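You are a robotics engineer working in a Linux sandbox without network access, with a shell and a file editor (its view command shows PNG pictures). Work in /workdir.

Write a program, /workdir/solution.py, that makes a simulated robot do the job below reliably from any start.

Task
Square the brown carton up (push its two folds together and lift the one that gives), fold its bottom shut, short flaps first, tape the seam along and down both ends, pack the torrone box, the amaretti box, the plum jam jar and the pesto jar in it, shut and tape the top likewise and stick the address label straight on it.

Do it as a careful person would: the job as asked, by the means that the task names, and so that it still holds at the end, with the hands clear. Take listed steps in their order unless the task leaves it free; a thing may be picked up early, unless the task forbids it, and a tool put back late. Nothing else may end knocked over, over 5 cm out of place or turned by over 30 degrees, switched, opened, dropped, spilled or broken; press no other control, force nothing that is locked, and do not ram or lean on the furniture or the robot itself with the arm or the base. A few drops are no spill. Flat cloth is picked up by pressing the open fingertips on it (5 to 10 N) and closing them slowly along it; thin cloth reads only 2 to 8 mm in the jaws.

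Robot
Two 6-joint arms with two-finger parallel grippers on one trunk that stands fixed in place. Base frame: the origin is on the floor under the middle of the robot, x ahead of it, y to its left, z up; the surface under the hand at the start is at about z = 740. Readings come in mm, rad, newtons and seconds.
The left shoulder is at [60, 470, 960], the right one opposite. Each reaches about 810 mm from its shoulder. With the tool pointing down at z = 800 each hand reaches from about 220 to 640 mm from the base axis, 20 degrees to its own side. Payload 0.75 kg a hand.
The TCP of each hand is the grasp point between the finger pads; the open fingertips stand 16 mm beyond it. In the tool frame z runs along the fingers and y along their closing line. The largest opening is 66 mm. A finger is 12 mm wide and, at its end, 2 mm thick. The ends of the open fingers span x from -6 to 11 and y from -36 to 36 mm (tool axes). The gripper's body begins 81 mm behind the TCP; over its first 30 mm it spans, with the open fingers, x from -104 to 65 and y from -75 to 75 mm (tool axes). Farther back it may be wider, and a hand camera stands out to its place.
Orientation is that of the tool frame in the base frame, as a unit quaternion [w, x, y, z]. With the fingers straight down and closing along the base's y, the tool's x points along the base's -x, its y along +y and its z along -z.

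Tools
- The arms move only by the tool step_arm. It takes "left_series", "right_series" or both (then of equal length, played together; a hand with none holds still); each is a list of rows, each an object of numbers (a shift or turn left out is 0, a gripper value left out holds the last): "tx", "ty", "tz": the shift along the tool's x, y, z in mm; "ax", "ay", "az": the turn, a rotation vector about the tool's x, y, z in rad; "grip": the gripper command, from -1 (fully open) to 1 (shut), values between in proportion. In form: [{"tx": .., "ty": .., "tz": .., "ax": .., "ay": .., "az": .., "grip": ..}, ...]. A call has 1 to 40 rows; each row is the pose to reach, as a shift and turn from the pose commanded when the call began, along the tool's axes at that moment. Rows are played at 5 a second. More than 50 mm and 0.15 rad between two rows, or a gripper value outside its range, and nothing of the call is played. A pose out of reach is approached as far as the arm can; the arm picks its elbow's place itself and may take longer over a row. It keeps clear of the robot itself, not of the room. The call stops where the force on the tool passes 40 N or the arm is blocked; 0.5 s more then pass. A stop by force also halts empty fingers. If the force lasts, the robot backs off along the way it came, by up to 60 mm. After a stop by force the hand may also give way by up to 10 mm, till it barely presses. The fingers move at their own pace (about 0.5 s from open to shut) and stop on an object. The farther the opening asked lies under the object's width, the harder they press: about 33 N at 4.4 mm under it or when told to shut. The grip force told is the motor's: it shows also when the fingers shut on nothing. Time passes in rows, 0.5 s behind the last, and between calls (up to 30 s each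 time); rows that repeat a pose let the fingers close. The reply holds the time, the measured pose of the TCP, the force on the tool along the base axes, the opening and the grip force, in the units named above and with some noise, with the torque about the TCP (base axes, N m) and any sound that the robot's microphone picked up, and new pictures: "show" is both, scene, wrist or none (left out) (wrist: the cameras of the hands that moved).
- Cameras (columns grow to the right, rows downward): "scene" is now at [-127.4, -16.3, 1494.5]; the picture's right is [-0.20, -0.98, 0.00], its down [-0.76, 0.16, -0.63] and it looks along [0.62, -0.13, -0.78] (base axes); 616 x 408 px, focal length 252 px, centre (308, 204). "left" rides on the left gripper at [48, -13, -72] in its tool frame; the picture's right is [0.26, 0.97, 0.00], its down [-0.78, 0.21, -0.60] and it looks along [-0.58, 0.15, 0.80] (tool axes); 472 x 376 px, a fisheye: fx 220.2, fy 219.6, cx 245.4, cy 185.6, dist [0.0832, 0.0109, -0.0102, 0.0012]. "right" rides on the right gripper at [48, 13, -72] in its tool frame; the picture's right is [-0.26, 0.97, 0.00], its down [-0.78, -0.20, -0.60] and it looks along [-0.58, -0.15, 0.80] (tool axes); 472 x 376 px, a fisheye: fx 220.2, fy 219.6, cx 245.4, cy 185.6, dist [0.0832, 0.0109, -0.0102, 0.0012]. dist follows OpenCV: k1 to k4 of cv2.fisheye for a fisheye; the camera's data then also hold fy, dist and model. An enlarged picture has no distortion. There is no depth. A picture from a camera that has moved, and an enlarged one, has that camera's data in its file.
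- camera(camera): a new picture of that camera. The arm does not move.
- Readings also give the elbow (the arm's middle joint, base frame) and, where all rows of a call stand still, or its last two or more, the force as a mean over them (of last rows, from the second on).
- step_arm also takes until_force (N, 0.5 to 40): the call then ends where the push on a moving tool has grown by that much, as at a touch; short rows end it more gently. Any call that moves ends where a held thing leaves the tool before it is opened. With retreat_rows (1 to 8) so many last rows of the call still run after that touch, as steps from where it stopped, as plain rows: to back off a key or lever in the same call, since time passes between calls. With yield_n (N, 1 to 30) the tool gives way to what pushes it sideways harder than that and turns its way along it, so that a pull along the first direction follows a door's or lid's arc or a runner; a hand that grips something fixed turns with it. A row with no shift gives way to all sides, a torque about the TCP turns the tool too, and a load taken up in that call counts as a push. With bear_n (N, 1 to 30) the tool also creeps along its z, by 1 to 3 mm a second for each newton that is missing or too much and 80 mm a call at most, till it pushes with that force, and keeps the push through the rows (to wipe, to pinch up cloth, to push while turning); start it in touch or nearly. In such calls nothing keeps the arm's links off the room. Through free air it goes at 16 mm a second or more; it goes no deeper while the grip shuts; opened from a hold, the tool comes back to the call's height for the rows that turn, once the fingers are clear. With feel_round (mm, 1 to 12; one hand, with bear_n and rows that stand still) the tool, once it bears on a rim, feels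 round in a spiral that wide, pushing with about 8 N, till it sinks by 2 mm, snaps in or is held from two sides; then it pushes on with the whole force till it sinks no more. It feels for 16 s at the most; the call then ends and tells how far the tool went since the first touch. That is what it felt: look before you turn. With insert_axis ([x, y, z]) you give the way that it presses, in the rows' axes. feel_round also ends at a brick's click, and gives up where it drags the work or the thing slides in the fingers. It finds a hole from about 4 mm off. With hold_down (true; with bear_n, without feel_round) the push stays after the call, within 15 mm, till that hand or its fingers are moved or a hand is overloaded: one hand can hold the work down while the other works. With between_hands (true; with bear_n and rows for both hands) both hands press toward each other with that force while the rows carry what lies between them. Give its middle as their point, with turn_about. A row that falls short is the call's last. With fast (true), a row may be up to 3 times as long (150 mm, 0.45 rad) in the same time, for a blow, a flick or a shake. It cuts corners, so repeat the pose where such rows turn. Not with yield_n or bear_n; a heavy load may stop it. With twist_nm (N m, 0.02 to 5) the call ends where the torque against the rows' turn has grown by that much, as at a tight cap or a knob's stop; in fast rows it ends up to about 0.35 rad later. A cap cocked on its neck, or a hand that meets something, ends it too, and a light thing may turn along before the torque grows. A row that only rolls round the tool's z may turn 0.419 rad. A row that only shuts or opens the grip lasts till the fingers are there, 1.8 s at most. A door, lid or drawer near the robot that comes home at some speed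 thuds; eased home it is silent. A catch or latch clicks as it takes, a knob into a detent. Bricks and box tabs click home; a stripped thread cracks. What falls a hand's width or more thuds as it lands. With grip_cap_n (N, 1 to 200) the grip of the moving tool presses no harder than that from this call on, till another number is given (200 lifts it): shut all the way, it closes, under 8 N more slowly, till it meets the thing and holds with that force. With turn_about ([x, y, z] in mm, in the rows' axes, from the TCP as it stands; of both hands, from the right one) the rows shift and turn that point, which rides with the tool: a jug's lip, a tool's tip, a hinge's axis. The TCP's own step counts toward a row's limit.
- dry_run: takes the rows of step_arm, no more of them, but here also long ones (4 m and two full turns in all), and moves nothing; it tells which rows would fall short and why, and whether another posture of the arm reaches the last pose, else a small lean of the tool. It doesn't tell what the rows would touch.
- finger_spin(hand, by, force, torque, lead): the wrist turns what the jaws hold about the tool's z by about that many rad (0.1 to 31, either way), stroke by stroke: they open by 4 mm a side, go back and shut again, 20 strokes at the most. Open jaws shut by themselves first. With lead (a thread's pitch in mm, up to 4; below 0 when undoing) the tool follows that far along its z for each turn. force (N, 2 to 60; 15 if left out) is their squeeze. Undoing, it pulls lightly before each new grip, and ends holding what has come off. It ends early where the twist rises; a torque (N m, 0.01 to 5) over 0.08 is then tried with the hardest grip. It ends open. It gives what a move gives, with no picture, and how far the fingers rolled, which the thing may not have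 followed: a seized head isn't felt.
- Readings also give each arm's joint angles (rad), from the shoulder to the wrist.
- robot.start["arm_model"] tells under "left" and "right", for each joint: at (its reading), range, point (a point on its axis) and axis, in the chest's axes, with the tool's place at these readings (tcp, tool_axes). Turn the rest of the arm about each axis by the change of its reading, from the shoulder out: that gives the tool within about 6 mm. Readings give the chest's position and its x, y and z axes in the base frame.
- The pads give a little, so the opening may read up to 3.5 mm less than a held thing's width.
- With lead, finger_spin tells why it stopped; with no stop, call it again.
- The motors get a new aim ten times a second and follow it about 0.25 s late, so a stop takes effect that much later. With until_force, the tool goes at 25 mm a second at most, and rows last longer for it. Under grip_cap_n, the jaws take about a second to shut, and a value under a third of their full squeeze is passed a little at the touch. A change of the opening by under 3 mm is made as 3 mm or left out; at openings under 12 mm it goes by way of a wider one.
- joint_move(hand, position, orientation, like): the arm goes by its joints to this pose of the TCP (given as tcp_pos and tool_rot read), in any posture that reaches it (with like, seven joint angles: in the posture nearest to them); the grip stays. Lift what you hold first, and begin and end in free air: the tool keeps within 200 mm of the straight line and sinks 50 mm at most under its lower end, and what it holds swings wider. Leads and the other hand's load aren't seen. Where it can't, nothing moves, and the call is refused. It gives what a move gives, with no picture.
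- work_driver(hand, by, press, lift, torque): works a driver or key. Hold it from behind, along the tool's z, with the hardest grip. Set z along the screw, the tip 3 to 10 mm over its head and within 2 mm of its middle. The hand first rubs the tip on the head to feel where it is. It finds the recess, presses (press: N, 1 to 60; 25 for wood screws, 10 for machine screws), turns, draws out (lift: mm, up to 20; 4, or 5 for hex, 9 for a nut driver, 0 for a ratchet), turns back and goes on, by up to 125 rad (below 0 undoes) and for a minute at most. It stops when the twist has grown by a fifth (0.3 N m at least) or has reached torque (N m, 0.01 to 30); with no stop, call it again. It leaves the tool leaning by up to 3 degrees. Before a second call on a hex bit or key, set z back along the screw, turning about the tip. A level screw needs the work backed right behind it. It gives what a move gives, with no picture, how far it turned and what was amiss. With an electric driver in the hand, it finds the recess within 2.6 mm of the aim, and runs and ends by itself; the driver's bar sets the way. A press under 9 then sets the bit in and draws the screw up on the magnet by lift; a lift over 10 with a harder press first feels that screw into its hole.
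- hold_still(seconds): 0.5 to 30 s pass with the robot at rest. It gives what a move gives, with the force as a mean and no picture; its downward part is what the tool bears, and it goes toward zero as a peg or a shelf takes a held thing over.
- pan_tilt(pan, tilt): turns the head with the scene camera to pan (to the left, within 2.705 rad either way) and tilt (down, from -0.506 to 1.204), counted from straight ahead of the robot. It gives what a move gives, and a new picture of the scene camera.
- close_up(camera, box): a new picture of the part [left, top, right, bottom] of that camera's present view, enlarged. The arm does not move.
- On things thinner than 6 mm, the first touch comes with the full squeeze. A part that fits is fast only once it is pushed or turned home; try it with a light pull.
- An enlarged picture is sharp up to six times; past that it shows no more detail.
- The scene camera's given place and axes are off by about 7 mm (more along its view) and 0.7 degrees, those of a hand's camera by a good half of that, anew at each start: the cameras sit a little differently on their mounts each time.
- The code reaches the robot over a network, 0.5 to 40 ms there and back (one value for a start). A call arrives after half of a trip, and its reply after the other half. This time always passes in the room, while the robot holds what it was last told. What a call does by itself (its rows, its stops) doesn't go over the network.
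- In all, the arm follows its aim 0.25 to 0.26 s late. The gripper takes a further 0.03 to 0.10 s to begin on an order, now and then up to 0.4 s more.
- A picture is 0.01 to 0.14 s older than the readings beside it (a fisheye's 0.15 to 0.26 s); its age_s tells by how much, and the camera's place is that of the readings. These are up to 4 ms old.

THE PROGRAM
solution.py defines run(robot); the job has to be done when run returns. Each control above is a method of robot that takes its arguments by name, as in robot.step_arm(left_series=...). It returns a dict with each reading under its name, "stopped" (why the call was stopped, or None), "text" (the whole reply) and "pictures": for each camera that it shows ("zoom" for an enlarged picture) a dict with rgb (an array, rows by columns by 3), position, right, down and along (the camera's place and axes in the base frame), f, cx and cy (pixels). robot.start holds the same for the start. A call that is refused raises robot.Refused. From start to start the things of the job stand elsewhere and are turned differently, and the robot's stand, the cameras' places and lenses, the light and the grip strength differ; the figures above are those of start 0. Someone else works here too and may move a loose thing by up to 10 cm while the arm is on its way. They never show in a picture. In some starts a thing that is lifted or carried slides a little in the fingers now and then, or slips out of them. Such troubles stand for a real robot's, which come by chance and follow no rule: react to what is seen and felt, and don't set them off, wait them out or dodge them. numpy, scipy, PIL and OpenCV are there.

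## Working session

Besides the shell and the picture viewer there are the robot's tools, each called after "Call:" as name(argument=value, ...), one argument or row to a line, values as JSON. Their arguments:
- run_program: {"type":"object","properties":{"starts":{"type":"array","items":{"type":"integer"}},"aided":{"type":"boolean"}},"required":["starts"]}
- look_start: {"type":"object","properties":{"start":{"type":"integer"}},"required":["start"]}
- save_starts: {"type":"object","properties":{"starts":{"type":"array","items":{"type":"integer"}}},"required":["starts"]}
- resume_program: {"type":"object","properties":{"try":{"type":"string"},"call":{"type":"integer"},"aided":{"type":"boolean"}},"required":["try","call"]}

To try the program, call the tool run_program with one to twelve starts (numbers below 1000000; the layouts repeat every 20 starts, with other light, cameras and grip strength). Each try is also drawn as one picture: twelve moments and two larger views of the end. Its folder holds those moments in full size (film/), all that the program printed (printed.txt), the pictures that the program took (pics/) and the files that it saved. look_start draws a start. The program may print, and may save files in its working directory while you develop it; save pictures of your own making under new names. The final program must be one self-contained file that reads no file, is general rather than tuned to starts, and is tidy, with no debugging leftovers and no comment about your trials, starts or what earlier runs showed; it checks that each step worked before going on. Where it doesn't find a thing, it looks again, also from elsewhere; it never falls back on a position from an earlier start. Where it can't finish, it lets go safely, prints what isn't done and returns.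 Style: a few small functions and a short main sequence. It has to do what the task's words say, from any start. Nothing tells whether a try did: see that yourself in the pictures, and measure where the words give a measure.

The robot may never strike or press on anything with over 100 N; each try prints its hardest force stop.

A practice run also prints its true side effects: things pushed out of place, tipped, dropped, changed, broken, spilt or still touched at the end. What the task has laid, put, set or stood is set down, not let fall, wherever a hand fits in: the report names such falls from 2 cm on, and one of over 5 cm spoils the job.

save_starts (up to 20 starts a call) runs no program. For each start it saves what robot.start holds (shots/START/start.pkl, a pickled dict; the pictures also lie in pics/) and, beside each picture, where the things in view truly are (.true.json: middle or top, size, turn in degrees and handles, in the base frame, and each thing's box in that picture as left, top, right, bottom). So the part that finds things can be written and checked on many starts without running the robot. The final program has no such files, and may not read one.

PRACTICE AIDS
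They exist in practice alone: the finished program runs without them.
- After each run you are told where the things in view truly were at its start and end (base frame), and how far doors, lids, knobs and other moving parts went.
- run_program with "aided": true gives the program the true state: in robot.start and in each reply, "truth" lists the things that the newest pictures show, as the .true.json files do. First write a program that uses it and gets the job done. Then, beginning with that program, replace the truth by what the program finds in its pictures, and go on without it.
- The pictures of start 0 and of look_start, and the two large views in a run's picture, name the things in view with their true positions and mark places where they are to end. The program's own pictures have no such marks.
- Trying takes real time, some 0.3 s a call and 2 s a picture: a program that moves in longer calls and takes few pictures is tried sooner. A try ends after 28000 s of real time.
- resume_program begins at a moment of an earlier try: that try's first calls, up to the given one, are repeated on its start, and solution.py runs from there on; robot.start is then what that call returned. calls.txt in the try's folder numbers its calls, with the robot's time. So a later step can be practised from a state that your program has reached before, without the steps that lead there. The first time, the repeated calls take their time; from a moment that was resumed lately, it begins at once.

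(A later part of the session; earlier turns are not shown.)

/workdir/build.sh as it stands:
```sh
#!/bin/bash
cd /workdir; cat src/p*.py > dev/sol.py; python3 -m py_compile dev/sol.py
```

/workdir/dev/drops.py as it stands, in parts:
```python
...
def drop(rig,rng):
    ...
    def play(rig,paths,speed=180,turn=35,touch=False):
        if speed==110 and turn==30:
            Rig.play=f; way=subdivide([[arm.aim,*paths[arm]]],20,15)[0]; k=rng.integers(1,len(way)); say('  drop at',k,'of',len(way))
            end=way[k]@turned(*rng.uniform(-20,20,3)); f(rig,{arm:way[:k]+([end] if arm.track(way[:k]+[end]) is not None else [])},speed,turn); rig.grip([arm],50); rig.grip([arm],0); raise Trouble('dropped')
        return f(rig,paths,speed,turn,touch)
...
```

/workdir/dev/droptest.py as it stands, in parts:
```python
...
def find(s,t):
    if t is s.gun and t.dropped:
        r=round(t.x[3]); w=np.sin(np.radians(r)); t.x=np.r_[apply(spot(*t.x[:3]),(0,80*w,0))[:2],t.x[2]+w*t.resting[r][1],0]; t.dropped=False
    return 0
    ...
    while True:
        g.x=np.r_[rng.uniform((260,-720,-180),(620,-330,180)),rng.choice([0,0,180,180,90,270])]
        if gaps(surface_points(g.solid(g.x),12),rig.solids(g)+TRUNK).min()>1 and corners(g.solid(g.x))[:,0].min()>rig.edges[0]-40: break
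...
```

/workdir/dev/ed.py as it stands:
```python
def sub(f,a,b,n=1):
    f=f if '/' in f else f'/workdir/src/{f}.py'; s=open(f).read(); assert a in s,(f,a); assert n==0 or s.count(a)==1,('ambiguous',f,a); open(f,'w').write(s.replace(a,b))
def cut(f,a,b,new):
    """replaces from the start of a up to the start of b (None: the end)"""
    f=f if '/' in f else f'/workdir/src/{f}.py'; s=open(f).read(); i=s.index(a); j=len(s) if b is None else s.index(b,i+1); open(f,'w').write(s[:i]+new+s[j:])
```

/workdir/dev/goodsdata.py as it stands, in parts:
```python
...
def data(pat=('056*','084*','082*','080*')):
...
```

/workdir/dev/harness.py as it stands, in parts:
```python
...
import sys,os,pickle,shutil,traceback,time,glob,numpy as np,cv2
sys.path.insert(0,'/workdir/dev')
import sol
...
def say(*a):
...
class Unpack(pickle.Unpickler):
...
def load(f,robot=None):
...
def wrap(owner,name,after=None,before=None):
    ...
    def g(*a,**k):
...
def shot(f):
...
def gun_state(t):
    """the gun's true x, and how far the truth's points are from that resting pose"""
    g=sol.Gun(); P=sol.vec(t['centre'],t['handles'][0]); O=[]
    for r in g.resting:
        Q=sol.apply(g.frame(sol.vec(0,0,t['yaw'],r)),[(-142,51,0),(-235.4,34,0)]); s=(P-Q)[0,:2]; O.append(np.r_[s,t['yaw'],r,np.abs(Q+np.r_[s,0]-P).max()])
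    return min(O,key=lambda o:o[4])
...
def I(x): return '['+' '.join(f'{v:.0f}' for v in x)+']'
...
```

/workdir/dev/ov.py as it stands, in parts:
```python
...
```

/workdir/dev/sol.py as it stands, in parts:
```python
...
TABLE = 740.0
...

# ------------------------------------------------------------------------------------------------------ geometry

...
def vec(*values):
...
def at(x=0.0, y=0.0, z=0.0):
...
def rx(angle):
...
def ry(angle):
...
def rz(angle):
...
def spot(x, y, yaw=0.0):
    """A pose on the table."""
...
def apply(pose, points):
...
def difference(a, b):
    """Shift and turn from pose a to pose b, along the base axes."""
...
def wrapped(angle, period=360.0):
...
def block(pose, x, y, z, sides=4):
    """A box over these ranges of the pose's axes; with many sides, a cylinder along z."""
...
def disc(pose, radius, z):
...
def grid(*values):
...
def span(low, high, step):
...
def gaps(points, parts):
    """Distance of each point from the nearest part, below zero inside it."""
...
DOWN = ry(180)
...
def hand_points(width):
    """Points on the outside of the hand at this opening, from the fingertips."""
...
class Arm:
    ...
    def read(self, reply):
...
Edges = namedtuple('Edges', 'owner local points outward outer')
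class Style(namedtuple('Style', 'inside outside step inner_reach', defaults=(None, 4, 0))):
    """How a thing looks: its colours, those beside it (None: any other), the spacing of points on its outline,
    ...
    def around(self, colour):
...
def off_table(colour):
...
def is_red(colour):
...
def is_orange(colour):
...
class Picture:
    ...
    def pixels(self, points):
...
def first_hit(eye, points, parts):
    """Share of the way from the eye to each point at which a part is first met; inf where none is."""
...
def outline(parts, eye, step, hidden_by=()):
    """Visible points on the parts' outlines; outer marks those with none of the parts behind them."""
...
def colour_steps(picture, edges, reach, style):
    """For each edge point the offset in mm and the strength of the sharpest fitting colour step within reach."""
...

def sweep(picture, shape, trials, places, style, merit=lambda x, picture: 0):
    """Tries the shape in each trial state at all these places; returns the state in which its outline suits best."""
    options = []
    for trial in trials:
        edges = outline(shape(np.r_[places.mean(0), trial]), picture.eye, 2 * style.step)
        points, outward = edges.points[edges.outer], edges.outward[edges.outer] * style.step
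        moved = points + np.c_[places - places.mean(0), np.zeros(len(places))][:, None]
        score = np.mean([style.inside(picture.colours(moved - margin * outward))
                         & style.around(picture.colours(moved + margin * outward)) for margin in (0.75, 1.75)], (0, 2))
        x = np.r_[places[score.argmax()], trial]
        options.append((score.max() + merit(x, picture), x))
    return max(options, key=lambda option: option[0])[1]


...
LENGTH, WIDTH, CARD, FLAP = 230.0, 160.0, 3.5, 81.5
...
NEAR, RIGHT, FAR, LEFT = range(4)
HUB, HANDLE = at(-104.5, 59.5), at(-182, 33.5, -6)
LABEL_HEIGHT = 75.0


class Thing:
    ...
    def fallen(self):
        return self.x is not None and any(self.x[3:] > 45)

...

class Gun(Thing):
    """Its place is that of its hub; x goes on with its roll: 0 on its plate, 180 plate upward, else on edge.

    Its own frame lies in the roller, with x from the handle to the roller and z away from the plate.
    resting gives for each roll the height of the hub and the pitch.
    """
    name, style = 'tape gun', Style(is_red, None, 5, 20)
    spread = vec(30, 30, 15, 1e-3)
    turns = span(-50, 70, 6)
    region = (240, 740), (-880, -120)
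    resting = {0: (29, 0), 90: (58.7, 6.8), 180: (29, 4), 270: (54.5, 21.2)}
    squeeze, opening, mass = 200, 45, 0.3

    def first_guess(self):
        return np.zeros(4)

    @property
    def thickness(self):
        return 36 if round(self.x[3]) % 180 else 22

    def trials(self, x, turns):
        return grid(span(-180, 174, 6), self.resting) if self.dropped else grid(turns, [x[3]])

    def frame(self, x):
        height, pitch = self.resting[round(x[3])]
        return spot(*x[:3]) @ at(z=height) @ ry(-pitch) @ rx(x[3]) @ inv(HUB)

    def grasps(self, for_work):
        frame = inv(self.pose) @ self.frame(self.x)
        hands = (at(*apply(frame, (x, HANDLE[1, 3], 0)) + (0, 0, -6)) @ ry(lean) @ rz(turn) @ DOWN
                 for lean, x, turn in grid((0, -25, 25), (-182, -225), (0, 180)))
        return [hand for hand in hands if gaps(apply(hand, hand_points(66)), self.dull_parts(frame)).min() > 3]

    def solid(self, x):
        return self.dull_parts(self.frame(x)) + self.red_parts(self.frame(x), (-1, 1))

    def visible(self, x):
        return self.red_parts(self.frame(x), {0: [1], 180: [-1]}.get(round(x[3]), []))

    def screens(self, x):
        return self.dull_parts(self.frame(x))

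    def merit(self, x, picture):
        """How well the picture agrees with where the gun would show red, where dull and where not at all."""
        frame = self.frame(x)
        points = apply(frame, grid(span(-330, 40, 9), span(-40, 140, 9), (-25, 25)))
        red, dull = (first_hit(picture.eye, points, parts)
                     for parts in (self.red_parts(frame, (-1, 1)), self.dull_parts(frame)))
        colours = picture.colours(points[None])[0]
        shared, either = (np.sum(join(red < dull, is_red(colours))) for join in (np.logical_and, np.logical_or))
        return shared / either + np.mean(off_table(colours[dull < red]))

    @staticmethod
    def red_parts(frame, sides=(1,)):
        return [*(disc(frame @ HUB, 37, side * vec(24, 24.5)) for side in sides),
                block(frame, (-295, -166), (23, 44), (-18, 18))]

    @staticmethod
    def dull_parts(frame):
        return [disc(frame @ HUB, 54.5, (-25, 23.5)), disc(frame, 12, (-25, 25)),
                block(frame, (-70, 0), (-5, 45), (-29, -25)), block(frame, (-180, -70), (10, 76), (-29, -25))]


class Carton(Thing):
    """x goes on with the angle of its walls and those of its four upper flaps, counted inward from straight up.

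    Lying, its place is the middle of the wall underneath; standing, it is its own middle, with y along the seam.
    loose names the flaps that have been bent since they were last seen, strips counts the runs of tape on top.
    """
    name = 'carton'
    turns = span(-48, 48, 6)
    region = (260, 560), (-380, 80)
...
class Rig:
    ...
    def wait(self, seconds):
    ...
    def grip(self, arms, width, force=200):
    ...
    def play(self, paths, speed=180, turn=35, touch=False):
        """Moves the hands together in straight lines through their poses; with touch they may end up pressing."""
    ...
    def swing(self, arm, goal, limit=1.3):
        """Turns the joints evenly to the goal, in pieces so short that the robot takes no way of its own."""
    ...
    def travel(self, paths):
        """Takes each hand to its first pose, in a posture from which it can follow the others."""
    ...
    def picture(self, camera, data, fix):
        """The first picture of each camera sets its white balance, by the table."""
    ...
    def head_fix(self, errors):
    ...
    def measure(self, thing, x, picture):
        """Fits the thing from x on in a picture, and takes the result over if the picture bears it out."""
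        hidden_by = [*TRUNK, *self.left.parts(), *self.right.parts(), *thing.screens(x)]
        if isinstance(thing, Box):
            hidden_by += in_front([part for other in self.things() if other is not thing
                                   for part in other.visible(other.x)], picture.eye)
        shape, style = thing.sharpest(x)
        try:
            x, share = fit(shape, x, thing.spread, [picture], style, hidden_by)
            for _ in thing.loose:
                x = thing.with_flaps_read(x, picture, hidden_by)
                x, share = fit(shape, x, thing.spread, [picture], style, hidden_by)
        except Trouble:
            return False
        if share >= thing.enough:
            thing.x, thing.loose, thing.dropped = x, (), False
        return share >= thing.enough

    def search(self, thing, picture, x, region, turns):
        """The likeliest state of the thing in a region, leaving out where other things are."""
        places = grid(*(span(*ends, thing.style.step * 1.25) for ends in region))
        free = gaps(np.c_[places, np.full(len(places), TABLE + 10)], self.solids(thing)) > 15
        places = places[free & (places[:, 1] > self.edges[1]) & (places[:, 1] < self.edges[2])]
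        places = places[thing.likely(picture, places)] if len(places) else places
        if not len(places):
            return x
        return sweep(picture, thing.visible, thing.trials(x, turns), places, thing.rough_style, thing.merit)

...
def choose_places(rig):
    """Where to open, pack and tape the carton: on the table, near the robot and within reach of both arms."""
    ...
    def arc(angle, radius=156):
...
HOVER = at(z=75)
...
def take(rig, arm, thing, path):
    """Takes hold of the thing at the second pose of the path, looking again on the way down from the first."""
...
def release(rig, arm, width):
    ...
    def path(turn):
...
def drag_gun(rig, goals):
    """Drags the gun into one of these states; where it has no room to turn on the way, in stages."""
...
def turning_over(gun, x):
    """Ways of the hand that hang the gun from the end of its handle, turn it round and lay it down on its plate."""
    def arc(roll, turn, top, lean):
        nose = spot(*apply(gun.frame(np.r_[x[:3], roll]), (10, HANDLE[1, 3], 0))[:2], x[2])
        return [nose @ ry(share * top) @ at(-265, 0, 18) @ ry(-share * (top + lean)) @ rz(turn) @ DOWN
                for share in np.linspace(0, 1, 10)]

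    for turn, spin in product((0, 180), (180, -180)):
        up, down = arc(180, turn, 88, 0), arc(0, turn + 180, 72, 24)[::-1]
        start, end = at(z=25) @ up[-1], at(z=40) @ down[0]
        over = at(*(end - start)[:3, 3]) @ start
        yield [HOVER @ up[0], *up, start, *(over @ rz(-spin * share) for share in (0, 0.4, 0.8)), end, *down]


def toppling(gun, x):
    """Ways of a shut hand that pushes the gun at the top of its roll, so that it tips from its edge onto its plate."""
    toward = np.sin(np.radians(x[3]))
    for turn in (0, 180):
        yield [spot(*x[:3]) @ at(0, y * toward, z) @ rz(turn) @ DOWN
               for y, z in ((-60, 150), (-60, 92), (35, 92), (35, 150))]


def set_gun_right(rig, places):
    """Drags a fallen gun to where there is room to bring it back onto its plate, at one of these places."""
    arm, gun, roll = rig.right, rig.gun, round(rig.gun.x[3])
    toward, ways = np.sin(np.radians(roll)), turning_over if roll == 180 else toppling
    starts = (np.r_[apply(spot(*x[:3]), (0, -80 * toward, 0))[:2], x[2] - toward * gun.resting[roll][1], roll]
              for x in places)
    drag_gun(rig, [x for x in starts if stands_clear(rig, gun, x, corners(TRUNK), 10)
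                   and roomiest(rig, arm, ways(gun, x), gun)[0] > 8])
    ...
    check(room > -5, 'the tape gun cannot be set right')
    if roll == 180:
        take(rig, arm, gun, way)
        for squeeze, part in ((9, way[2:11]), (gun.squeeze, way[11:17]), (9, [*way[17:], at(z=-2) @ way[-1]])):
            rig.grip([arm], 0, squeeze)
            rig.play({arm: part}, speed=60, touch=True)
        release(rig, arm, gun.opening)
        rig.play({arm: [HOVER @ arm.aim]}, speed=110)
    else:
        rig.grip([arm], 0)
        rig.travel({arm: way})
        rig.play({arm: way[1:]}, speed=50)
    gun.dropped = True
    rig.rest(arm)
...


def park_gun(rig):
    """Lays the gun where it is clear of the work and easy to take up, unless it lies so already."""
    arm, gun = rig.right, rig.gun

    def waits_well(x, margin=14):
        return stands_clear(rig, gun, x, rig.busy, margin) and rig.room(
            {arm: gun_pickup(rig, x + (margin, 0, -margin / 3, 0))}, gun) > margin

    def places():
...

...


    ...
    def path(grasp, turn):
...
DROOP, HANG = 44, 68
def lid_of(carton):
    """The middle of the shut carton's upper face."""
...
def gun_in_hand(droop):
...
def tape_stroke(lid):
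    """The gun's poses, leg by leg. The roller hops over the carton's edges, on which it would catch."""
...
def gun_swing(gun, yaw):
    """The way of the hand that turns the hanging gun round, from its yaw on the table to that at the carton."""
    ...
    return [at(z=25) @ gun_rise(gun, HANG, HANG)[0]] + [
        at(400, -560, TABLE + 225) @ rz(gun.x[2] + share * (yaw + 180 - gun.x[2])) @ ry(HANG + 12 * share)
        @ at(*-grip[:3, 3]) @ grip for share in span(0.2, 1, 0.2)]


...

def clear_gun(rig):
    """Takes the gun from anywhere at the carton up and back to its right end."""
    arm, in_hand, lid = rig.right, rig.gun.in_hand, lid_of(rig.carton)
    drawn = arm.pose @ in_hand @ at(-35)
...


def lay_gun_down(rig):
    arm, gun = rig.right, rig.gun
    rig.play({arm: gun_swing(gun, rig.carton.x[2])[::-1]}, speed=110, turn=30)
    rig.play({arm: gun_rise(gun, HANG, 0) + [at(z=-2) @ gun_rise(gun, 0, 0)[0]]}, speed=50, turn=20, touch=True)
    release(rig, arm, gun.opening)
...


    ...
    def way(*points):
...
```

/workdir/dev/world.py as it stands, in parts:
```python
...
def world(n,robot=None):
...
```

View /workdir/v/a.png

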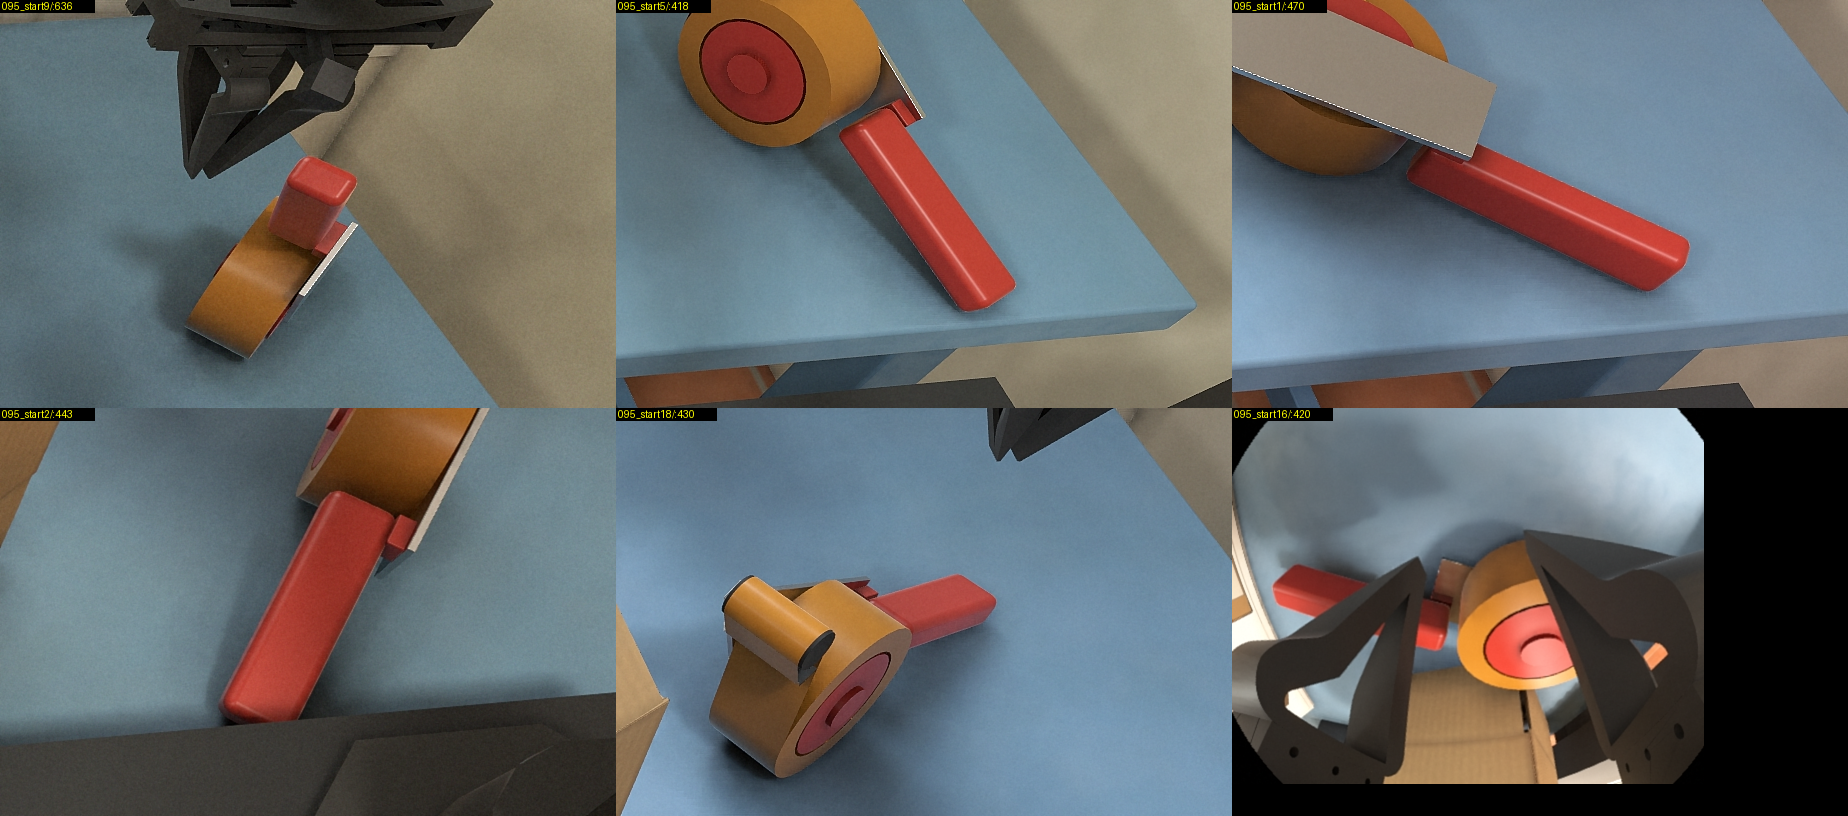

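```bash
cd /workdir; cat > /tmp/e.py <<'EOF'
import sys; sys.path.insert(0,'/workdir/dev')
from ed import *
cut('p4','class Gun(Thing):','class Carton(','''class Gun(Thing):
    """Its place is that of its hub; x goes on with the number of the way in which it rests, 0 unless it has fallen.

    Its own frame lies in the roller, with x from the handle to the roller and z away from the plate.
    """
    name, style = 'tape gun', Style(is_red, None, 5, 20)
    spread = vec(30, 30, 15, 1e-3)
    turns = span(-50, 70, 6)
    region = (240, 740), (-880, -120)
    restings = [Resting(0, 0, 29), Resting(180, 4, 29),
                Resting(90, 6.8, 58.7), Resting(-90, 21.2, 54.5), Resting(-90, -48.3, 54.5)]
    squeeze, opening, mass = 200, 45, 0.3

    def first_guess(self):
        return np.zeros(4)

    def resting(self, x):
        return self.restings[round(x[3])]

    def plate_side(self, x):
        """1 or -1 where it stands on edge with the plate to its left or right, 0 where it lies flat."""
        return round(np.sin(np.radians(self.resting(x).roll)))

    @property
    def thickness(self):
        return 36 if self.plate_side(self.x) else 22

    def trials(self, x, turns):
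        return grid(span(-180, 174, 6), range(len(self.restings))) if self.dropped else grid(turns, [x[3]])

    def frame(self, x):
        roll, pitch, height = self.resting(x)
        return spot(*x[:3]) @ at(z=height) @ ry(-pitch) @ rx(roll) @ inv(HUB)

    def grasps(self, for_work):
        frame = inv(self.pose) @ self.frame(self.x)
        hands = (at(*apply(frame, (x, HANDLE[1, 3], 0)) + (0, 0, -6)) @ ry(lean) @ rz(turn) @ DOWN
                 for lean, x, turn in grid((0, -25, 25), (-210, -240) if self.fallen else (-182, -225), (0, 180)))
        return [hand for hand in hands if gaps(apply(hand, hand_points(66)), self.dull_parts(frame)).min() > 3]

    def solid(self, x):
        return self.dull_parts(self.frame(x)) + self.red_parts(self.frame(x), (-1, 1))

    def visible(self, x):
        return self.red_parts(self.frame(x), {0: [1], 180: [-1]}.get(self.resting(x).roll, [-1, 1]))

    def screens(self, x):
        return self.dull_parts(self.frame(x))

    def likely(self, picture, places):
        return off_table(picture.colours(np.c_[places, np.full(len(places), TABLE + 42)][None])[0])

    def merit(self, x, picture):
        """How well the red and the orange in the picture agree with where the gun would show them."""
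        frame = self.frame(x)
        points = apply(frame, grid(span(-330, 40, 9), span(-40, 140, 9), (-25, 25)))
        dull, colours = self.dull_parts(frame), picture.colours(points[None])[0]
        red, tape, plate = (first_hit(picture.eye, points, parts)
                            for parts in (self.red_parts(frame, (-1, 1)), dull[:2], dull[2:]))
        red, tape = red < np.minimum(tape, plate), tape < np.minimum(red, plate)
        return (2 * np.sum(red & is_red(colours)) / (np.sum(red | is_red(colours)) + 20)
                + np.sum(tape & is_orange(colours)) / (np.sum(tape) + 20))

    @staticmethod
    def red_parts(frame, sides=(1,)):
        return [*(disc(frame @ HUB, 37, side * vec(24, 24.5)) for side in sides),
                block(frame, (-295, -166), (23, 44), (-18, 18))]

    @staticmethod
    def dull_parts(frame):
        return [disc(frame @ HUB, 54.5, (-23.5, 23.5)), disc(frame, 12, (-25, 25)),
                block(frame, (-70, 0), (-5, 45), (-29, -25)), block(frame, (-180, -70), (10, 76), (-29, -25))]


''')
sub('p4',"LABEL_HEIGHT = 75.0\n","LABEL_HEIGHT = 75.0\nResting = namedtuple('Resting', 'roll pitch height')\n")
sub('p4',"any(self.x[3:] > 45)","any(self.x[3:] > 0.5)")
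cut('p3','def sweep(','# ------','''def sweep(picture, thing, trials, places):
    """Tries the thing in each trial state at all these places; returns the state that suits the picture best."""
    options, style = [], thing.rough_style
    for trial in trials:
        x = np.r_[places.mean(0), trial]
        edges = outline(thing.visible(x), picture.eye, 2 * style.step, thing.screens(x))
        points, outward = edges.points[edges.outer], edges.outward[edges.outer] * style.step
        moved = points + np.c_[places - places.mean(0), np.zeros(len(places))][:, None]
        score = np.mean([style.inside(picture.colours(moved - margin * outward))
                         & style.around(picture.colours(moved + margin * outward)) for margin in (0.75, 1.75)], (0, 2))
        x = np.r_[places[score.argmax()], trial]
        options.append((score.max() + thing.merit(x, picture), x))
    return max(options, key=lambda option: option[0])[1]


''')
sub('p5',"sweep(picture, thing.visible, thing.trials(x, turns), places, thing.rough_style, thing.merit)","sweep(picture, thing, thing.trials(x, turns), places)")
sub('p8',"gun.frame(np.r_[x[:3], roll])","gun.frame(np.r_[x[:3], resting])")
sub('p8',"def arc(roll, turn, top, lean):","def arc(resting, turn, top, lean):")
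sub('p8',"arc(180, turn, 88, 0)","arc(1, turn, 88, 0)")
sub('p8',"""    toward = np.sin(np.radians(x[3]))
""","")
sub('p8',"y * toward, z)","y * gun.plate_side(x), z)")
cut('p8',"    arm, gun, roll = rig.right","    drag_gun(rig, [x for","""    arm, gun = rig.right, rig.gun
    side, pitch = gun.plate_side(gun.x), gun.resting(gun.x).pitch
    ways = toppling if side else turning_over
    starts = (np.r_[apply(spot(*x[:3]), (0, -80 * side, 0))[:2], x[2] - side * pitch, gun.x[3]] for x in places)
""")
sub('p8',"""    if roll == 180:
        take(rig, arm, gun, way)
        for squeeze, part in ((9, way[2:11]), (gun.squeeze, way[11:17]), (9, [*way[17:], at(z=-2) @ way[-1]])):
            rig.grip([arm], 0, squeeze)
            rig.play({arm: part}, speed=60, touch=True)
        release(rig, arm, gun.opening)
        rig.play({arm: [HOVER @ arm.aim]}, speed=110)
    else:
        rig.grip([arm], 0)
        rig.travel({arm: way})
        rig.play({arm: way[1:]}, speed=50)
""","""    if side:
        rig.grip([arm], 0)
        rig.travel({arm: way})
        rig.play({arm: way[1:]}, speed=50)
    else:
        take(rig, arm, gun, way)
        for squeeze, part in ((9, way[2:11]), (gun.squeeze, way[11:17]), (9, [*way[17:], at(z=-2) @ way[-1]])):
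            rig.grip([arm], 0, squeeze)
            rig.play({arm: part}, speed=60, touch=True)
        release(rig, arm, gun.opening)
        rig.play({arm: [HOVER @ arm.aim]}, speed=110)
""")
sub('/workdir/dev/harness.py',"for r in g.resting:","for r in range(len(g.restings)):")
sub('/workdir/dev/droptest.py',"r=round(t.x[3]); w=np.sin(np.radians(r));","w=t.plate_side(t.x);")
sub('/workdir/dev/droptest.py',"t.resting[r][1]","t.resting(t.x).pitch")
sub('/workdir/dev/droptest.py',"[0,0,180,180,90,270]","[0,1,2,3,4]")
EOF
python3 /tmp/e.py; ./build.sh; cat > dev/gunfind.py <<'EOF'
"""gunfind.py RUN part parts : the search for a dropped gun on the shots of a run"""
import sys; sys.path.insert(0,'/workdir/dev')
from harness import *
from sol import *
import sol
share=[0]; wrap(sol,'fit',lambda r,*a,**k:share.__setitem__(0,r[1]))
for run in sorted(glob.glob(f'/workdir/runs/{sys.argv[1]}*'))[int(sys.argv[2])::int(sys.argv[3])]:
    seen=set(); first=[int(l.split()[1]) for l in open(run+'/say.txt') if "'dropped'" in l][0]
    for f in sorted(glob.glob(run+'/shots/*.pkl')):
        n=int(f[-8:-4])
        if n<first: continue
        d=shot(f); rig=d['rig']; g=rig.gun; t=d['T'].get('red tape gun'); pic=d['pic']
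        if not t or rig.right.held: continue
        T=gun_state(t); kind='hand' if pic.data.get('model')=='fisheye' else 'zoom' if pic.data['f']>300 else 'over'; key=(kind,round(T[2]/20),T[3],round(T[1]/60))
        px=pic.pixels(apply(g.frame(T[:4]),[(-150,40,0)]))[0]
        if key in seen or not (60<px[0]<(420 if kind=='hand' else 560) and 40<px[1]<350) or T[3]==0 and abs(T[2])<22 and kind!='hand': continue
        seen.add(key); g.dropped=True; t0=time.time(); r=30 if kind=='zoom' else 140
        g.x=T[:4].copy(); x=rig.search(g,pic,T[:4],T[:2,None]+(-r+9,r+9),[]); m0=g.merit(x,pic); ok=rig.measure(g,x,pic); x=g.x if ok else x; e=x[:3]-T[:3]; e[2]=wrapped(e[2])
        print(run[-2:],n,kind,I(T[:4]),'GOOD' if round(x[3])==T[3] and np.abs(e).max()<15 else 'BAD %d'%round(x[3]),'' if ok else 'miss',I(e),'share %.2f merit %.2f>%.2f true %.2f %.0fs'%(share[0],m0,g.merit(x,pic),g.merit(T[:4]-(3,1,0,0),pic),time.time()-t0),flush=True)
EOF
(python3 dev/gunfind.py 095 0 2 > /tmp/s1 2>&1 & python3 dev/gunfind.py 095 1 2 > /tmp/s2 2>&1; wait); cat /tmp/s1 /tmp/s2 | cut -c1-200
```

```text
Traceback (most recent call last):
  File "/workdir/dev/gunfind.py", line 14, in <module>
    T=gun_state(t); kind='hand' if pic.data.get('model')=='fisheye' else 'zoom' if pic.data['f']>300 else 'over'; key=(kind,round(T[2]/20),T[3],round(T[1]/60))
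  File "/workdir/dev/harness.py", line 109, in gun_state
    for r in g.resting:
             ^^^^^^^^^
TypeError: 'method' object is not iterable
Traceback (most recent call last):
  File "/workdir/dev/gunfind.py", line 14, in <module>
    T=gun_state(t); kind='hand' if pic.data.get('model')=='fisheye' else 'zoom' if pic.data['f']>300 else 'over'; key=(kind,round(T[2]/20),T[3],round(T[1]/60))
  File "/workdir/dev/harness.py", line 109, in gun_state
    for r in g.resting:
             ^^^^^^^^^
TypeError: 'method' object is not iterableTraceback (most recent call last):
  File "/tmp/e.py", line 80, in <module>
    cut('p3','def sweep(','# ------','''def sweep(picture, thing, trials, places):
    ~~~^^^^^^^^^^^^^^^^^^^^^^^^^^^^^^^^^^^^^^^^^^^^^^^^^^^^^^^^^^^^^^^^^^^^^^^^^^^
        """Tries the thing in each trial state at all these places; returns the state that suits the picture best."""
        ^^^^^^^^^^^^^^^^^^^^^^^^^^^^^^^^^^^^^^^^^^^^^^^^^^^^^^^^^^^^^^^^^^^^^^^^^^^^^^^^^^^^^^^^^^^^^^^^^^^^^^^^^^^^^
    ...<12 lines>...
    
    
    ''')
    ^^^^
  File "/workdir/dev/ed.py", line 5, in cut
    f=f if '/' in f else f'/workdir/src/{f}.py'; s=open(f).read(); i=s.index(a); j=len(s) if b is None else s.index(b,i+1); open(f,'w').write(s[:i]+new+s[j:])
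                                                                                                            ~~~~~~~^^^^^^^
ValueError: substring not found
```

```bash
cd /workdir; python3 - <<'EOF'
s=open('/tmp/e.py').read()
i=s.index("cut('p3','def sweep('")
s="import sys; sys.path.insert(0,'/workdir/dev')\nfrom ed import *\n"+s[i:].replace("'# ------'","None",1).replace("""        points, outward = edges.points[edges.outer]""","""        if not edges.outer.any():
            continue
        points, outward = edges.points[edges.outer]""")
exec(s)
EOF
./build.sh; (python3 dev/gunfind.py 095 0 2 > /tmp/s1 2>&1 & python3 dev/gunfind.py 095 1 2 > /tmp/s2 2>&1; wait); cat /tmp/s1 /tmp/s2 | cut -c1-200
```

```text
t1 398 over [456 -498 122 1] GOOD  [3 4 -0] share 0.55 merit 1.72>1.56 true 1.44 4s
t1 399 zoom [456 -498 122 1] GOOD  [6 1 -1] share 0.49 merit 1.67>1.73 true 1.19 2s
t1 418 hand [452 -603 15 1] GOOD  [3 3 0] share 0.80 merit 1.22>1.61 true 1.07 7s
t1 445 hand [455 -617 10 0] GOOD  [4 4 1] share 0.89 merit 1.32>1.43 true 1.18 3s
t1 469 over [418 -541 52 1] GOOD  [11 -4 -1] share 0.49 merit 1.93>1.87 true 1.72 3s
t1 470 zoom [418 -542 52 1] GOOD  [7 0 1] share 0.62 merit 1.85>1.93 true 1.80 2s
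t1 485 zoom [404 -544 50 1] GOOD  [7 1 2] share 0.61 merit 2.00>2.06 true 1.79 2s
18 429 over [469 -489 121 3] GOOD  [2 -6 1] share 0.44 merit 2.21>2.23 true 2.05 4s
18 430 zoom [469 -489 121 3] GOOD  [2 -3 0] share 0.76 merit 2.06>2.23 true 2.01 2s
t5 417 over [436 -632 24 3] GOOD  [2 -2 3] share 0.63 merit 2.42>2.36 true 2.26 4s
t5 418 zoom [436 -632 24 3] GOOD  [1 -0 3] share 0.67 merit 2.26>2.34 true 2.16 2s
t5 477 zoom [437 -635 31 3] GOOD  [1 -0 3] share 0.65 merit 2.35>2.34 true 2.17 2s
t5 489 over [438 -636 31 3] GOOD  [-1 2 4] share 0.59 merit 2.38>2.31 true 2.28 3s
11 396 over [367 -539 120 1] GOOD  [-2 -7 0] share 0.60 merit 1.79>2.00 true 1.67 3s
11 397 zoom [365 -541 120 1] GOOD  [3 -10 -0] share 0.85 merit 2.02>2.22 true 1.90 2s
11 413 hand [423 -673 15 1] GOOD  [4 -6 -0] share 0.93 merit 1.16>1.27 true 0.76 8s
11 438 hand [422 -686 10 0] GOOD  [3 -8 0] share 0.91 merit 1.59>1.61 true 1.27 3s
16 410 over [348 -416 174 0] BAD 2 miss [43 130 -90] share 0.24 merit 1.80>1.80 true 1.48 4s
16 411 zoom [348 -416 174 0] BAD 0  [0 -2 -38] share 0.43 merit 1.86>1.90 true 1.53 2s
16 415 hand [348 -416 174 0] GOOD  [-0 1 0] share 0.79 merit 1.98>1.88 true 1.96 6s
t2 419 hand [433 -659 6 0] GOOD  [-0 0 0] share 0.93 merit 1.18>1.43 true 1.33 3s
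t2 442 zoom [358 -557 -40 3] BAD 2  [11 -20 -3] share 0.52 merit 2.00>1.31 true 1.71 2s
t2 487 zoom [369 -575 -37 3] BAD 2  [1 -13 -4] share 0.61 merit 1.55>1.43 true 1.45 2s
t9 433 over [537 -431 140 0] GOOD  [4 -14 2] share 0.52 merit 1.96>2.01 true 2.09 4s
t9 434 zoom [537 -431 140 0] GOOD  [-3 -6 1] share 0.61 merit 2.14>2.37 true 2.27 2s
t9 438 hand [537 -431 140 0] GOOD  [-4 -3 -0] share 1.00 merit 1.84>1.89 true 1.87 5s
t9 455 hand [525 -539 16 0] GOOD  [-6 -1 0] share 1.00 merit 1.10>1.09 true 1.09 5s
t9 484 over [284 -719 132 1] GOOD  [-10 1 -0] share 0.68 merit 2.16>1.79 true 1.54 4s
t9 485 zoom [284 -719 132 1] GOOD  [-3 -8 -0] share 0.72 merit 2.18>2.18 true 1.68 2s
t9 528 hand [431 -728 12 0] GOOD  [-6 -2 1] share 0.89 merit 1.43>1.72 true 1.44 3s
t9 552 over [506 -707 26 0] GOOD  [-2 -7 -2] share 0.52 merit 2.17>2.17 true 2.16 4s
t9 553 zoom [506 -707 26 0] GOOD  [-4 -4 -1] share 0.77 merit 2.42>2.50 true 2.40 2s
t9 584 over [460 -499 170 0] GOOD  [-1 -7 -0] share 0.56 merit 2.06>2.08 true 2.02 4s
t9 585 zoom [460 -499 170 0] GOOD  [-3 -6 -1] share 0.66 merit 2.39>2.51 true 2.12 2s
t9 589 hand [460 -499 170 0] GOOD  [-3 -3 0] share 0.88 merit 1.35>1.49 true 1.46 3s
t9 635 over [530 -691 -49 4] GOOD miss [-7 -13 -5] share 0.33 merit 1.97>1.97 true 0.98 3s
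t9 636 zoom [530 -691 -49 4] GOOD  [-8 -7 -2] share 0.42 merit 1.94>1.76 true 1.11 2s
```

```bash
cd /workdir; cat > /tmp/e.py <<'EOF'
import sys; sys.path.insert(0,'/workdir/dev')
from ed import *
sub('p4',"points = apply(frame, grid(span(-330, 40, 9), span(-40, 140, 9), (-25, 25)))","points = apply(frame, (-150, 45, 0)) + grid(span(-200, 200, 7), span(-200, 200, 7), [0])")
EOF
python3 /tmp/e.py; ./build.sh; (python3 dev/gunfind.py 095 0 2 > /tmp/s1 2>&1 & python3 dev/gunfind.py 095 1 2 > /tmp/s2 2>&1; wait); cat /tmp/s1 /tmp/s2 | cut -c1-200 | grep "BAD\|miss\|^16\|^t2\|63[56]"; python3 dev/ov.py 3 1 095_start16/:410 095_start16/:411 095_start16/:415
```

```text
t5 477 zoom [437 -635 31 3] GOOD  [1 -0 3] share 0.65 merit 2.35>2.31 true 2.20 3s
t5 489 over [438 -636 31 3] GOOD  [-1 2 4] share 0.59 merit 2.34>2.30 true 2.27 4s
16 410 over [348 -416 174 0] BAD 2 miss [43 130 -90] share 0.24 merit 1.69>1.69 true 1.45 4s
16 411 zoom [348 -416 174 0] BAD 0  [0 -2 -38] share 0.43 merit 1.85>1.87 true 1.45 3s
16 415 hand [348 -416 174 0] GOOD  [-0 1 0] share 0.79 merit 1.84>1.86 true 1.82 7s
t2 419 hand [433 -659 6 0] GOOD  [-0 0 0] share 0.93 merit 1.28>1.39 true 1.36 4s
t2 442 zoom [358 -557 -40 3] BAD 2  [11 -20 -3] share 0.62 merit 2.11>2.06 true 2.14 3s
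t2 487 zoom [369 -575 -37 3] BAD 2  [11 -22 -3] share 0.67 merit 1.64>1.68 true 1.59 3s
t9 635 over [530 -691 -49 4] GOOD miss [-7 -13 -5] share 0.33 merit 1.91>1.91 true 1.78 3s
t9 636 zoom [530 -691 -49 4] GOOD  [-8 -7 -2] share 0.42 merit 1.86>1.95 true 1.80 3s
```

View /workdir/v/a.png

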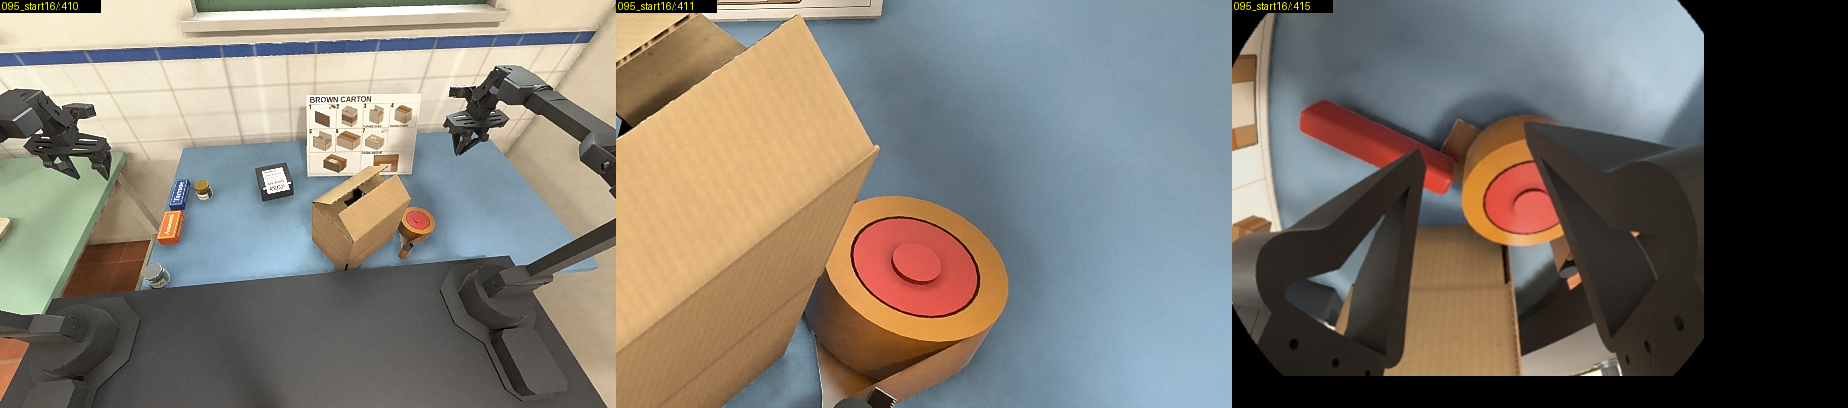

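```bash
cd /workdir; cat > /tmp/e.py <<'EOF'
import sys; sys.path.insert(0,'/workdir/dev')
from ed import *
sub('p4','''    def merit(self, x, picture):
        return 0
''','''    def merit(self, x, picture):
        return 0

    def shows_enough(self, x, picture, share):
        return share >= self.enough
''')
sub('p4','''    @staticmethod
    def red_parts(''','''    def shows_enough(self, x, picture, share):
        """The hub alone does not tell which way the gun points."""
        handle = apply(self.frame(x), grid(span(-295, -175, 5), [HANDLE[1, 3]], [0]))
        return share >= self.enough and is_red(picture.colours(handle[None])).sum() > 4

    @staticmethod
    def red_parts(''')
sub('p5','''        if share >= thing.enough:
            thing.x, thing.loose, thing.dropped = x, (), False
        return share >= thing.enough
''','''        found = thing.shows_enough(x, picture, share)
        if found:
            thing.x, thing.loose, thing.dropped = x, (), False
        return found
''')
sub('p9',"at(400, -560, TABLE + 225)","at(445, -560, TABLE + 225)")
sub('p9','''    rig.play({arm: gun_swing(gun, rig.carton.x[2])[::-1]}, speed=110, turn=30)
''','''    swing = gun_swing(gun, rig.carton.x[2])
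    nearest = np.argmin([norm(difference(arm.pose, pose)[1]) for pose in swing])
    rig.play({arm: swing[nearest::-1]}, speed=110, turn=30)
''')
sub('p9','''        clear_gun(rig)
        lay_gun_down(rig)
''','''        if gaps(apply(arm.pose, arm.load), rig.carton.solid(rig.carton.x)).min() < 70:
            clear_gun(rig)
        lay_gun_down(rig)
''')
sub('/workdir/dev/drops.py',"rig.grip([arm],50); rig.grip([arm],0); raise","rig.grip([arm],66); rig.wait(1); rig.grip([arm],0); raise")
EOF
python3 /tmp/e.py; ./build.sh; cat > /tmp/t.py <<'EOF'
import sys; sys.path.insert(0,'/workdir/dev')
from world import *
rig=world(9); choose_places(rig); g=rig.gun; g.in_hand=gun_in_hand(DROOP); c=rig.carton; c.stance='upright'; c.x=np.r_[rig.taping_place[:2,3],34,90,49,90,49,90]
S=gun_swing(g,34)
for k,p in tape_stroke(lid_of(c)).items():
    for q in p: print(k,np.argmin([norm(difference(q@inv(g.in_hand),s)[1]) for s in S]),end='; ')
EOF
python3 /tmp/t.py; cat dev/flaptest.py; cp runs/092_start114/pics/385_zoom.png /tmp/a.png; python3 mont.py runs/092_start114/pics/385_zoom.png runs/092_start114/pics/500_zoom.png -c 2 -s 1.3 -o v/a.png; ls runs/092_start114/pics | grep png | tail -42 | tr '\n' ' '; sed -n '/== 5 call/,/== 7 call/p' runs/094_start114/say.txt | cut -c1-170
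```

```text
come 5; come 5; up 5; up 5; up 5; onto 5; onto 5; onto 5; half 5; half 5; along 5; along 5; over 5; over 5; over 5; down 5; down 5; cut 5; leave 5; leave 5; back 5; back 5; import sys; sys.path.insert(0,'/workdir/dev')
from harness import *
from sol import *
D=pickle.load(open('/workdir/state/flapdata.pkl','rb')); seen=set()
for f,t,fl in D:
    key=(f.split('/')[3][4:],tuple(np.nan_to_num(fl/4).round()),tuple((t/6).round()))
    if key in seen: continue
    seen.add(key); d=shot(f); rig=d['rig']; c=rig.carton; p=d['pic']
    x=np.r_[t+(4,2,0),c.x[3] if abs(c.x[3]-90)<4 else 89,np.where(np.isnan(fl),c.x[4:],fl)]; hid=[TRUNK,*rig.left.parts(),*rig.right.parts()]
    t0=time.time(); y,share=fit(c.visible,x,c.spread,[p],c.style,hid); t1=time.time(); est=[]
    for w in range(4):
        sc=[]
        for a in span(-80,120,4):
            z=y.copy(); z[4+w]=a; parts=c.solid(z); part=parts.pop(3*w+1)
            e=outline([part],p.eye,6,hid+parts); keep=e.local[:,2]>-FLAP/2+8; e=Edges(*(v[keep] for v in e))
            if keep.sum()<8: sc.append(0); continue
            o,s=colour_steps(p,e,3,Style(is_lit_card,anything)); sc.append(np.minimum(s/20,1).sum()/(len(s)+10))
        est.append((span(-80,120,4)[np.argmax(sc)],max(sc)))
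    print(f.split('/')[3][:11],f[-8:-4],c.stance[:3],f'{share:.2f}',' '.join(f"{a:4.0f}>{b:4.0f}({s:.1f}){'*' if abs(a-b)>10 else ' '}" for a,(b,s) in zip(fl,est)))
print(t1-t0,time.time()-t1)
200_left.png 216_left.png 217_zoom.png 222_left.png 225_left.png 241_left.png 242_zoom.png 252_left.png 256_left.png 260_left.png 276_left.png 278_zoom.png 283_zoom.png 292_zoom.png 293_zoom.png 295_zoom.png 300_zoom.png 317_zoom.png 322_zoom.png 335_zoom.png 341_zoom.png 348_zoom.png 349_zoom.png 350_zoom.png 358_zoom.png 378_zoom.png 385_zoom.png 386_zoom.png 390_zoom.png 410_zoom.png 417_zoom.png 418_zoom.png 422_zoom.png 441_zoom.png 449_zoom.png 450_zoom.png 454_zoom.png 471_zoom.png 478_zoom.png 479_zoom.png 483_zoom.png 500_zoom.png == 5 call 337 t 390 real 359
   338 head carton 0.95 [333 17 0 88 -1 1 2 -0] err[1 -0 0] k92 l88 r88
   339 head carton 0.96 [333 17 0 88 -1 0 2 0] err[1 -0 0] k92 l88 r88
   346 head carton 0.93 [333 17 0 88 -1 1 2 -0] err[0 -0 0] k92 l88 r88
   365 head carton 0.96 [336 17 -1 90 -2 102 1 105] err[2 2 0] k91 lB100 l89 rB100 r89
== 6 call 366 t 436 real 401
   367 head carton 0.97 [336 17 -1 89 -1 103 1 104] err[2 2 0] k91 lB100 l89 rB100 r89
   368 head carton 0.96 [336 17 -1 89 -2 103 2 105] err[2 2 0] k91 lB100 l89 rB100 r89
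   372 head carton 0.94 [336 17 -0 89 -0 103 2 105] err[2 2 1] k91 lB100 l89 rB100 r89
   386 head carton 0.98 [342 23 -7 89 53 103 51 98] err[1 -0 0] kB53 k92 fB53 lB100 l88 rB100 r88
== 7 call 387 t 472 real 435
```

View /workdir/v/a.png

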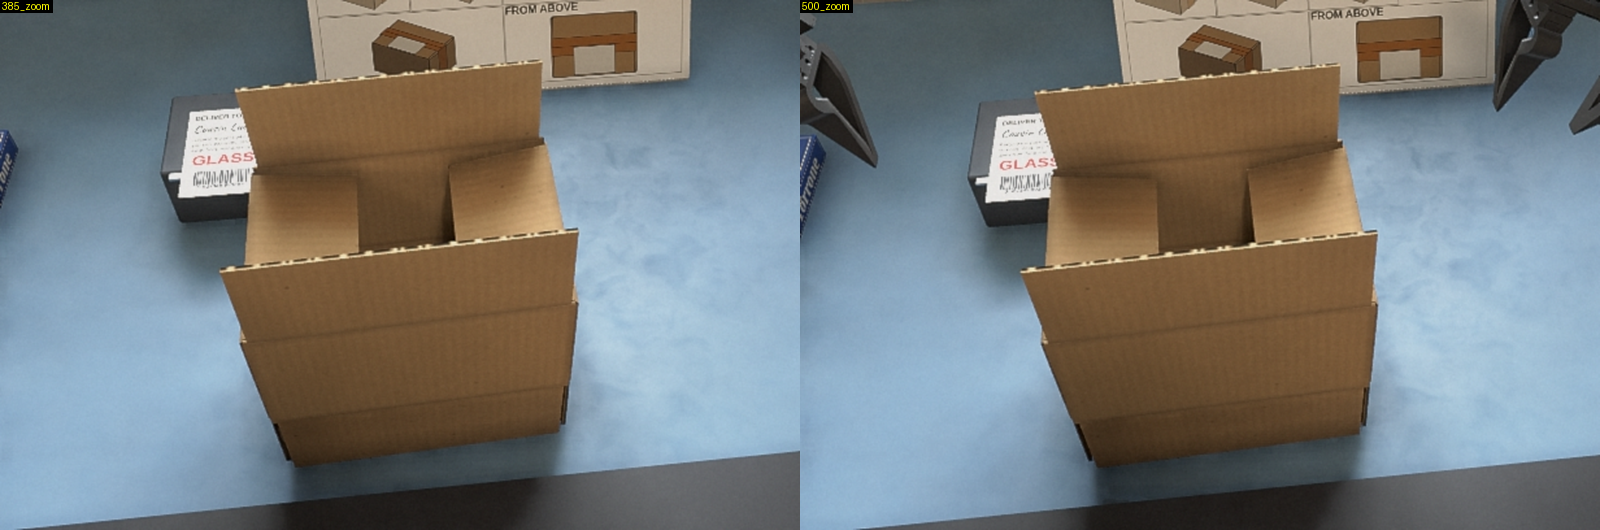

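```bash
cd /workdir; cat > /tmp/t.py <<'EOF'
import sys,json; sys.path.insert(0,'/workdir/dev')
from harness import *
from sol import *
from PIL import Image
rig=load('runs/094_start114/ck_5.pkl')['rig']; c=rig.carton
for n in (378,385,410,441,471,500):
    d=json.load(open(f'runs/092_start114/pics/{n}_zoom.json')); d['rgb']=np.array(Image.open(f'runs/092_start114/pics/{n}_zoom.png').convert('RGB')); d={k:np.array(v) if isinstance(v,list) else v for k,v in d.items()}
    p=rig.picture('scene',d,rig.head_fix(rig.head_errors)); c.x=vec(335,17,0,89,0,96,0,96); c.loose=[LEFT,RIGHT]
    x=rig.search(c,p,c.x,c.x[:2,None]+(-30,30),span(-12,12,4)); ok=rig.measure(c,x,p); print(n,I(x),ok,I(c.x))
    if n in(378,500):
      for wall in (1,3):
        out=[]
        for angle in span(40,120,4):
            x=c.x; others = c.solid(np.r_[x[:4 + wall], angle, x[5 + wall:]])
            edges = outline([others.pop(3 * wall + 1)], p.eye, 6, others); edges = Edges(*(values[edges.local[:, 2] > 8 - FLAP / 2] for values in edges))
            s = colour_steps(p, edges, 3, Style(is_lit_card, anything))[1]; out.append(f'{angle:.0f}:{np.minimum(s, 20).sum() / (len(s) + 10):.1f}')
        print('   ',wall,*out)
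EOF
python3 /tmp/t.py; cat dev/flapdata.py
```

```text
378 [335 17 4 89 0 96 0 96] True [339 18 2 89 -2 105 1 95]
    1 40:3.9 44:3.3 48:3.6 52:3.3 56:2.9 60:3.3 64:3.0 68:7.7 72:9.6 76:9.7 80:10.0 84:10.2 88:10.3 92:10.5 96:11.1 100:11.6 104:11.5 108:11.5 112:11.0 116:8.2 120:4.1
    3 40:3.0 44:3.5 48:3.0 52:3.1 56:3.6 60:3.4 64:3.5 68:3.8 72:4.0 76:8.1 80:9.3 84:9.7 88:9.1 92:9.7 96:10.2 100:10.2 104:10.1 108:9.9 112:9.5 116:8.6 120:3.8
385 [335 17 4 89 0 96 0 96] True [339 17 2 88 -2 104 1 14]
410 [345 17 4 89 0 96 0 96] True [340 19 2 89 -2 104 1 96]
441 [345 17 4 89 0 96 0 96] True [341 20 3 89 -2 104 1 102]
471 [345 17 4 89 0 96 0 96] True [341 22 3 89 -2 106 1 102]
500 [345 27 4 89 0 96 0 96] True [341 22 2 89 -2 104 2 103]
    1 40:4.0 44:3.6 48:3.5 52:3.4 56:3.0 60:3.4 64:3.2 68:4.5 72:8.8 76:9.5 80:10.1 84:10.3 88:9.9 92:9.8 96:10.7 100:11.3 104:11.2 108:11.0 112:10.5 116:6.2 120:4.2
    3 40:2.7 44:3.0 48:2.6 52:3.2 56:3.3 60:3.2 64:3.3 68:3.5 72:3.6 76:8.2 80:9.1 84:9.5 88:9.1 92:9.7 96:10.0 100:10.4 104:10.4 108:10.2 112:9.5 116:8.9 120:3.2
import sys; sys.path.insert(0,'/workdir/dev')
from harness import *
from sol import *
out=[]
for f in sorted(glob.glob('/workdir/runs/07[4-9]*/shots/*.pkl')+glob.glob('/workdir/runs/08*/shots/*.pkl')+glob.glob('/workdir/runs/09*/shots/*.pkl')):
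    try: d=load(f)
    except Exception as e: continue
    rig=d['rig']; c=rig.carton; T=d['T']
    if d['camera']!='scene' or c.stance in('flat','lying') or 'C' not in T or d['data']['f']<300: continue
    names=['front bottom','right bottom','back bottom','left bottom'] if c.stance=='inverted' else ['back top','right top','front top','left top']
    fl=[T.get(f'C {n} flap',{}).get('now',np.nan) for n in names]
    p=repic(d['data'],d['pose'],d['balance']); px=p.pixels(corners(c.solid(c.x)))
    if px.min()<-60 or px[:,0].max()>680 or px[:,1].max()>470: continue
    out.append((f,true_of(c,T),vec(*fl)))
pickle.dump(out,open('/workdir/state/flapdata.pkl','wb')); print(len(out))
```

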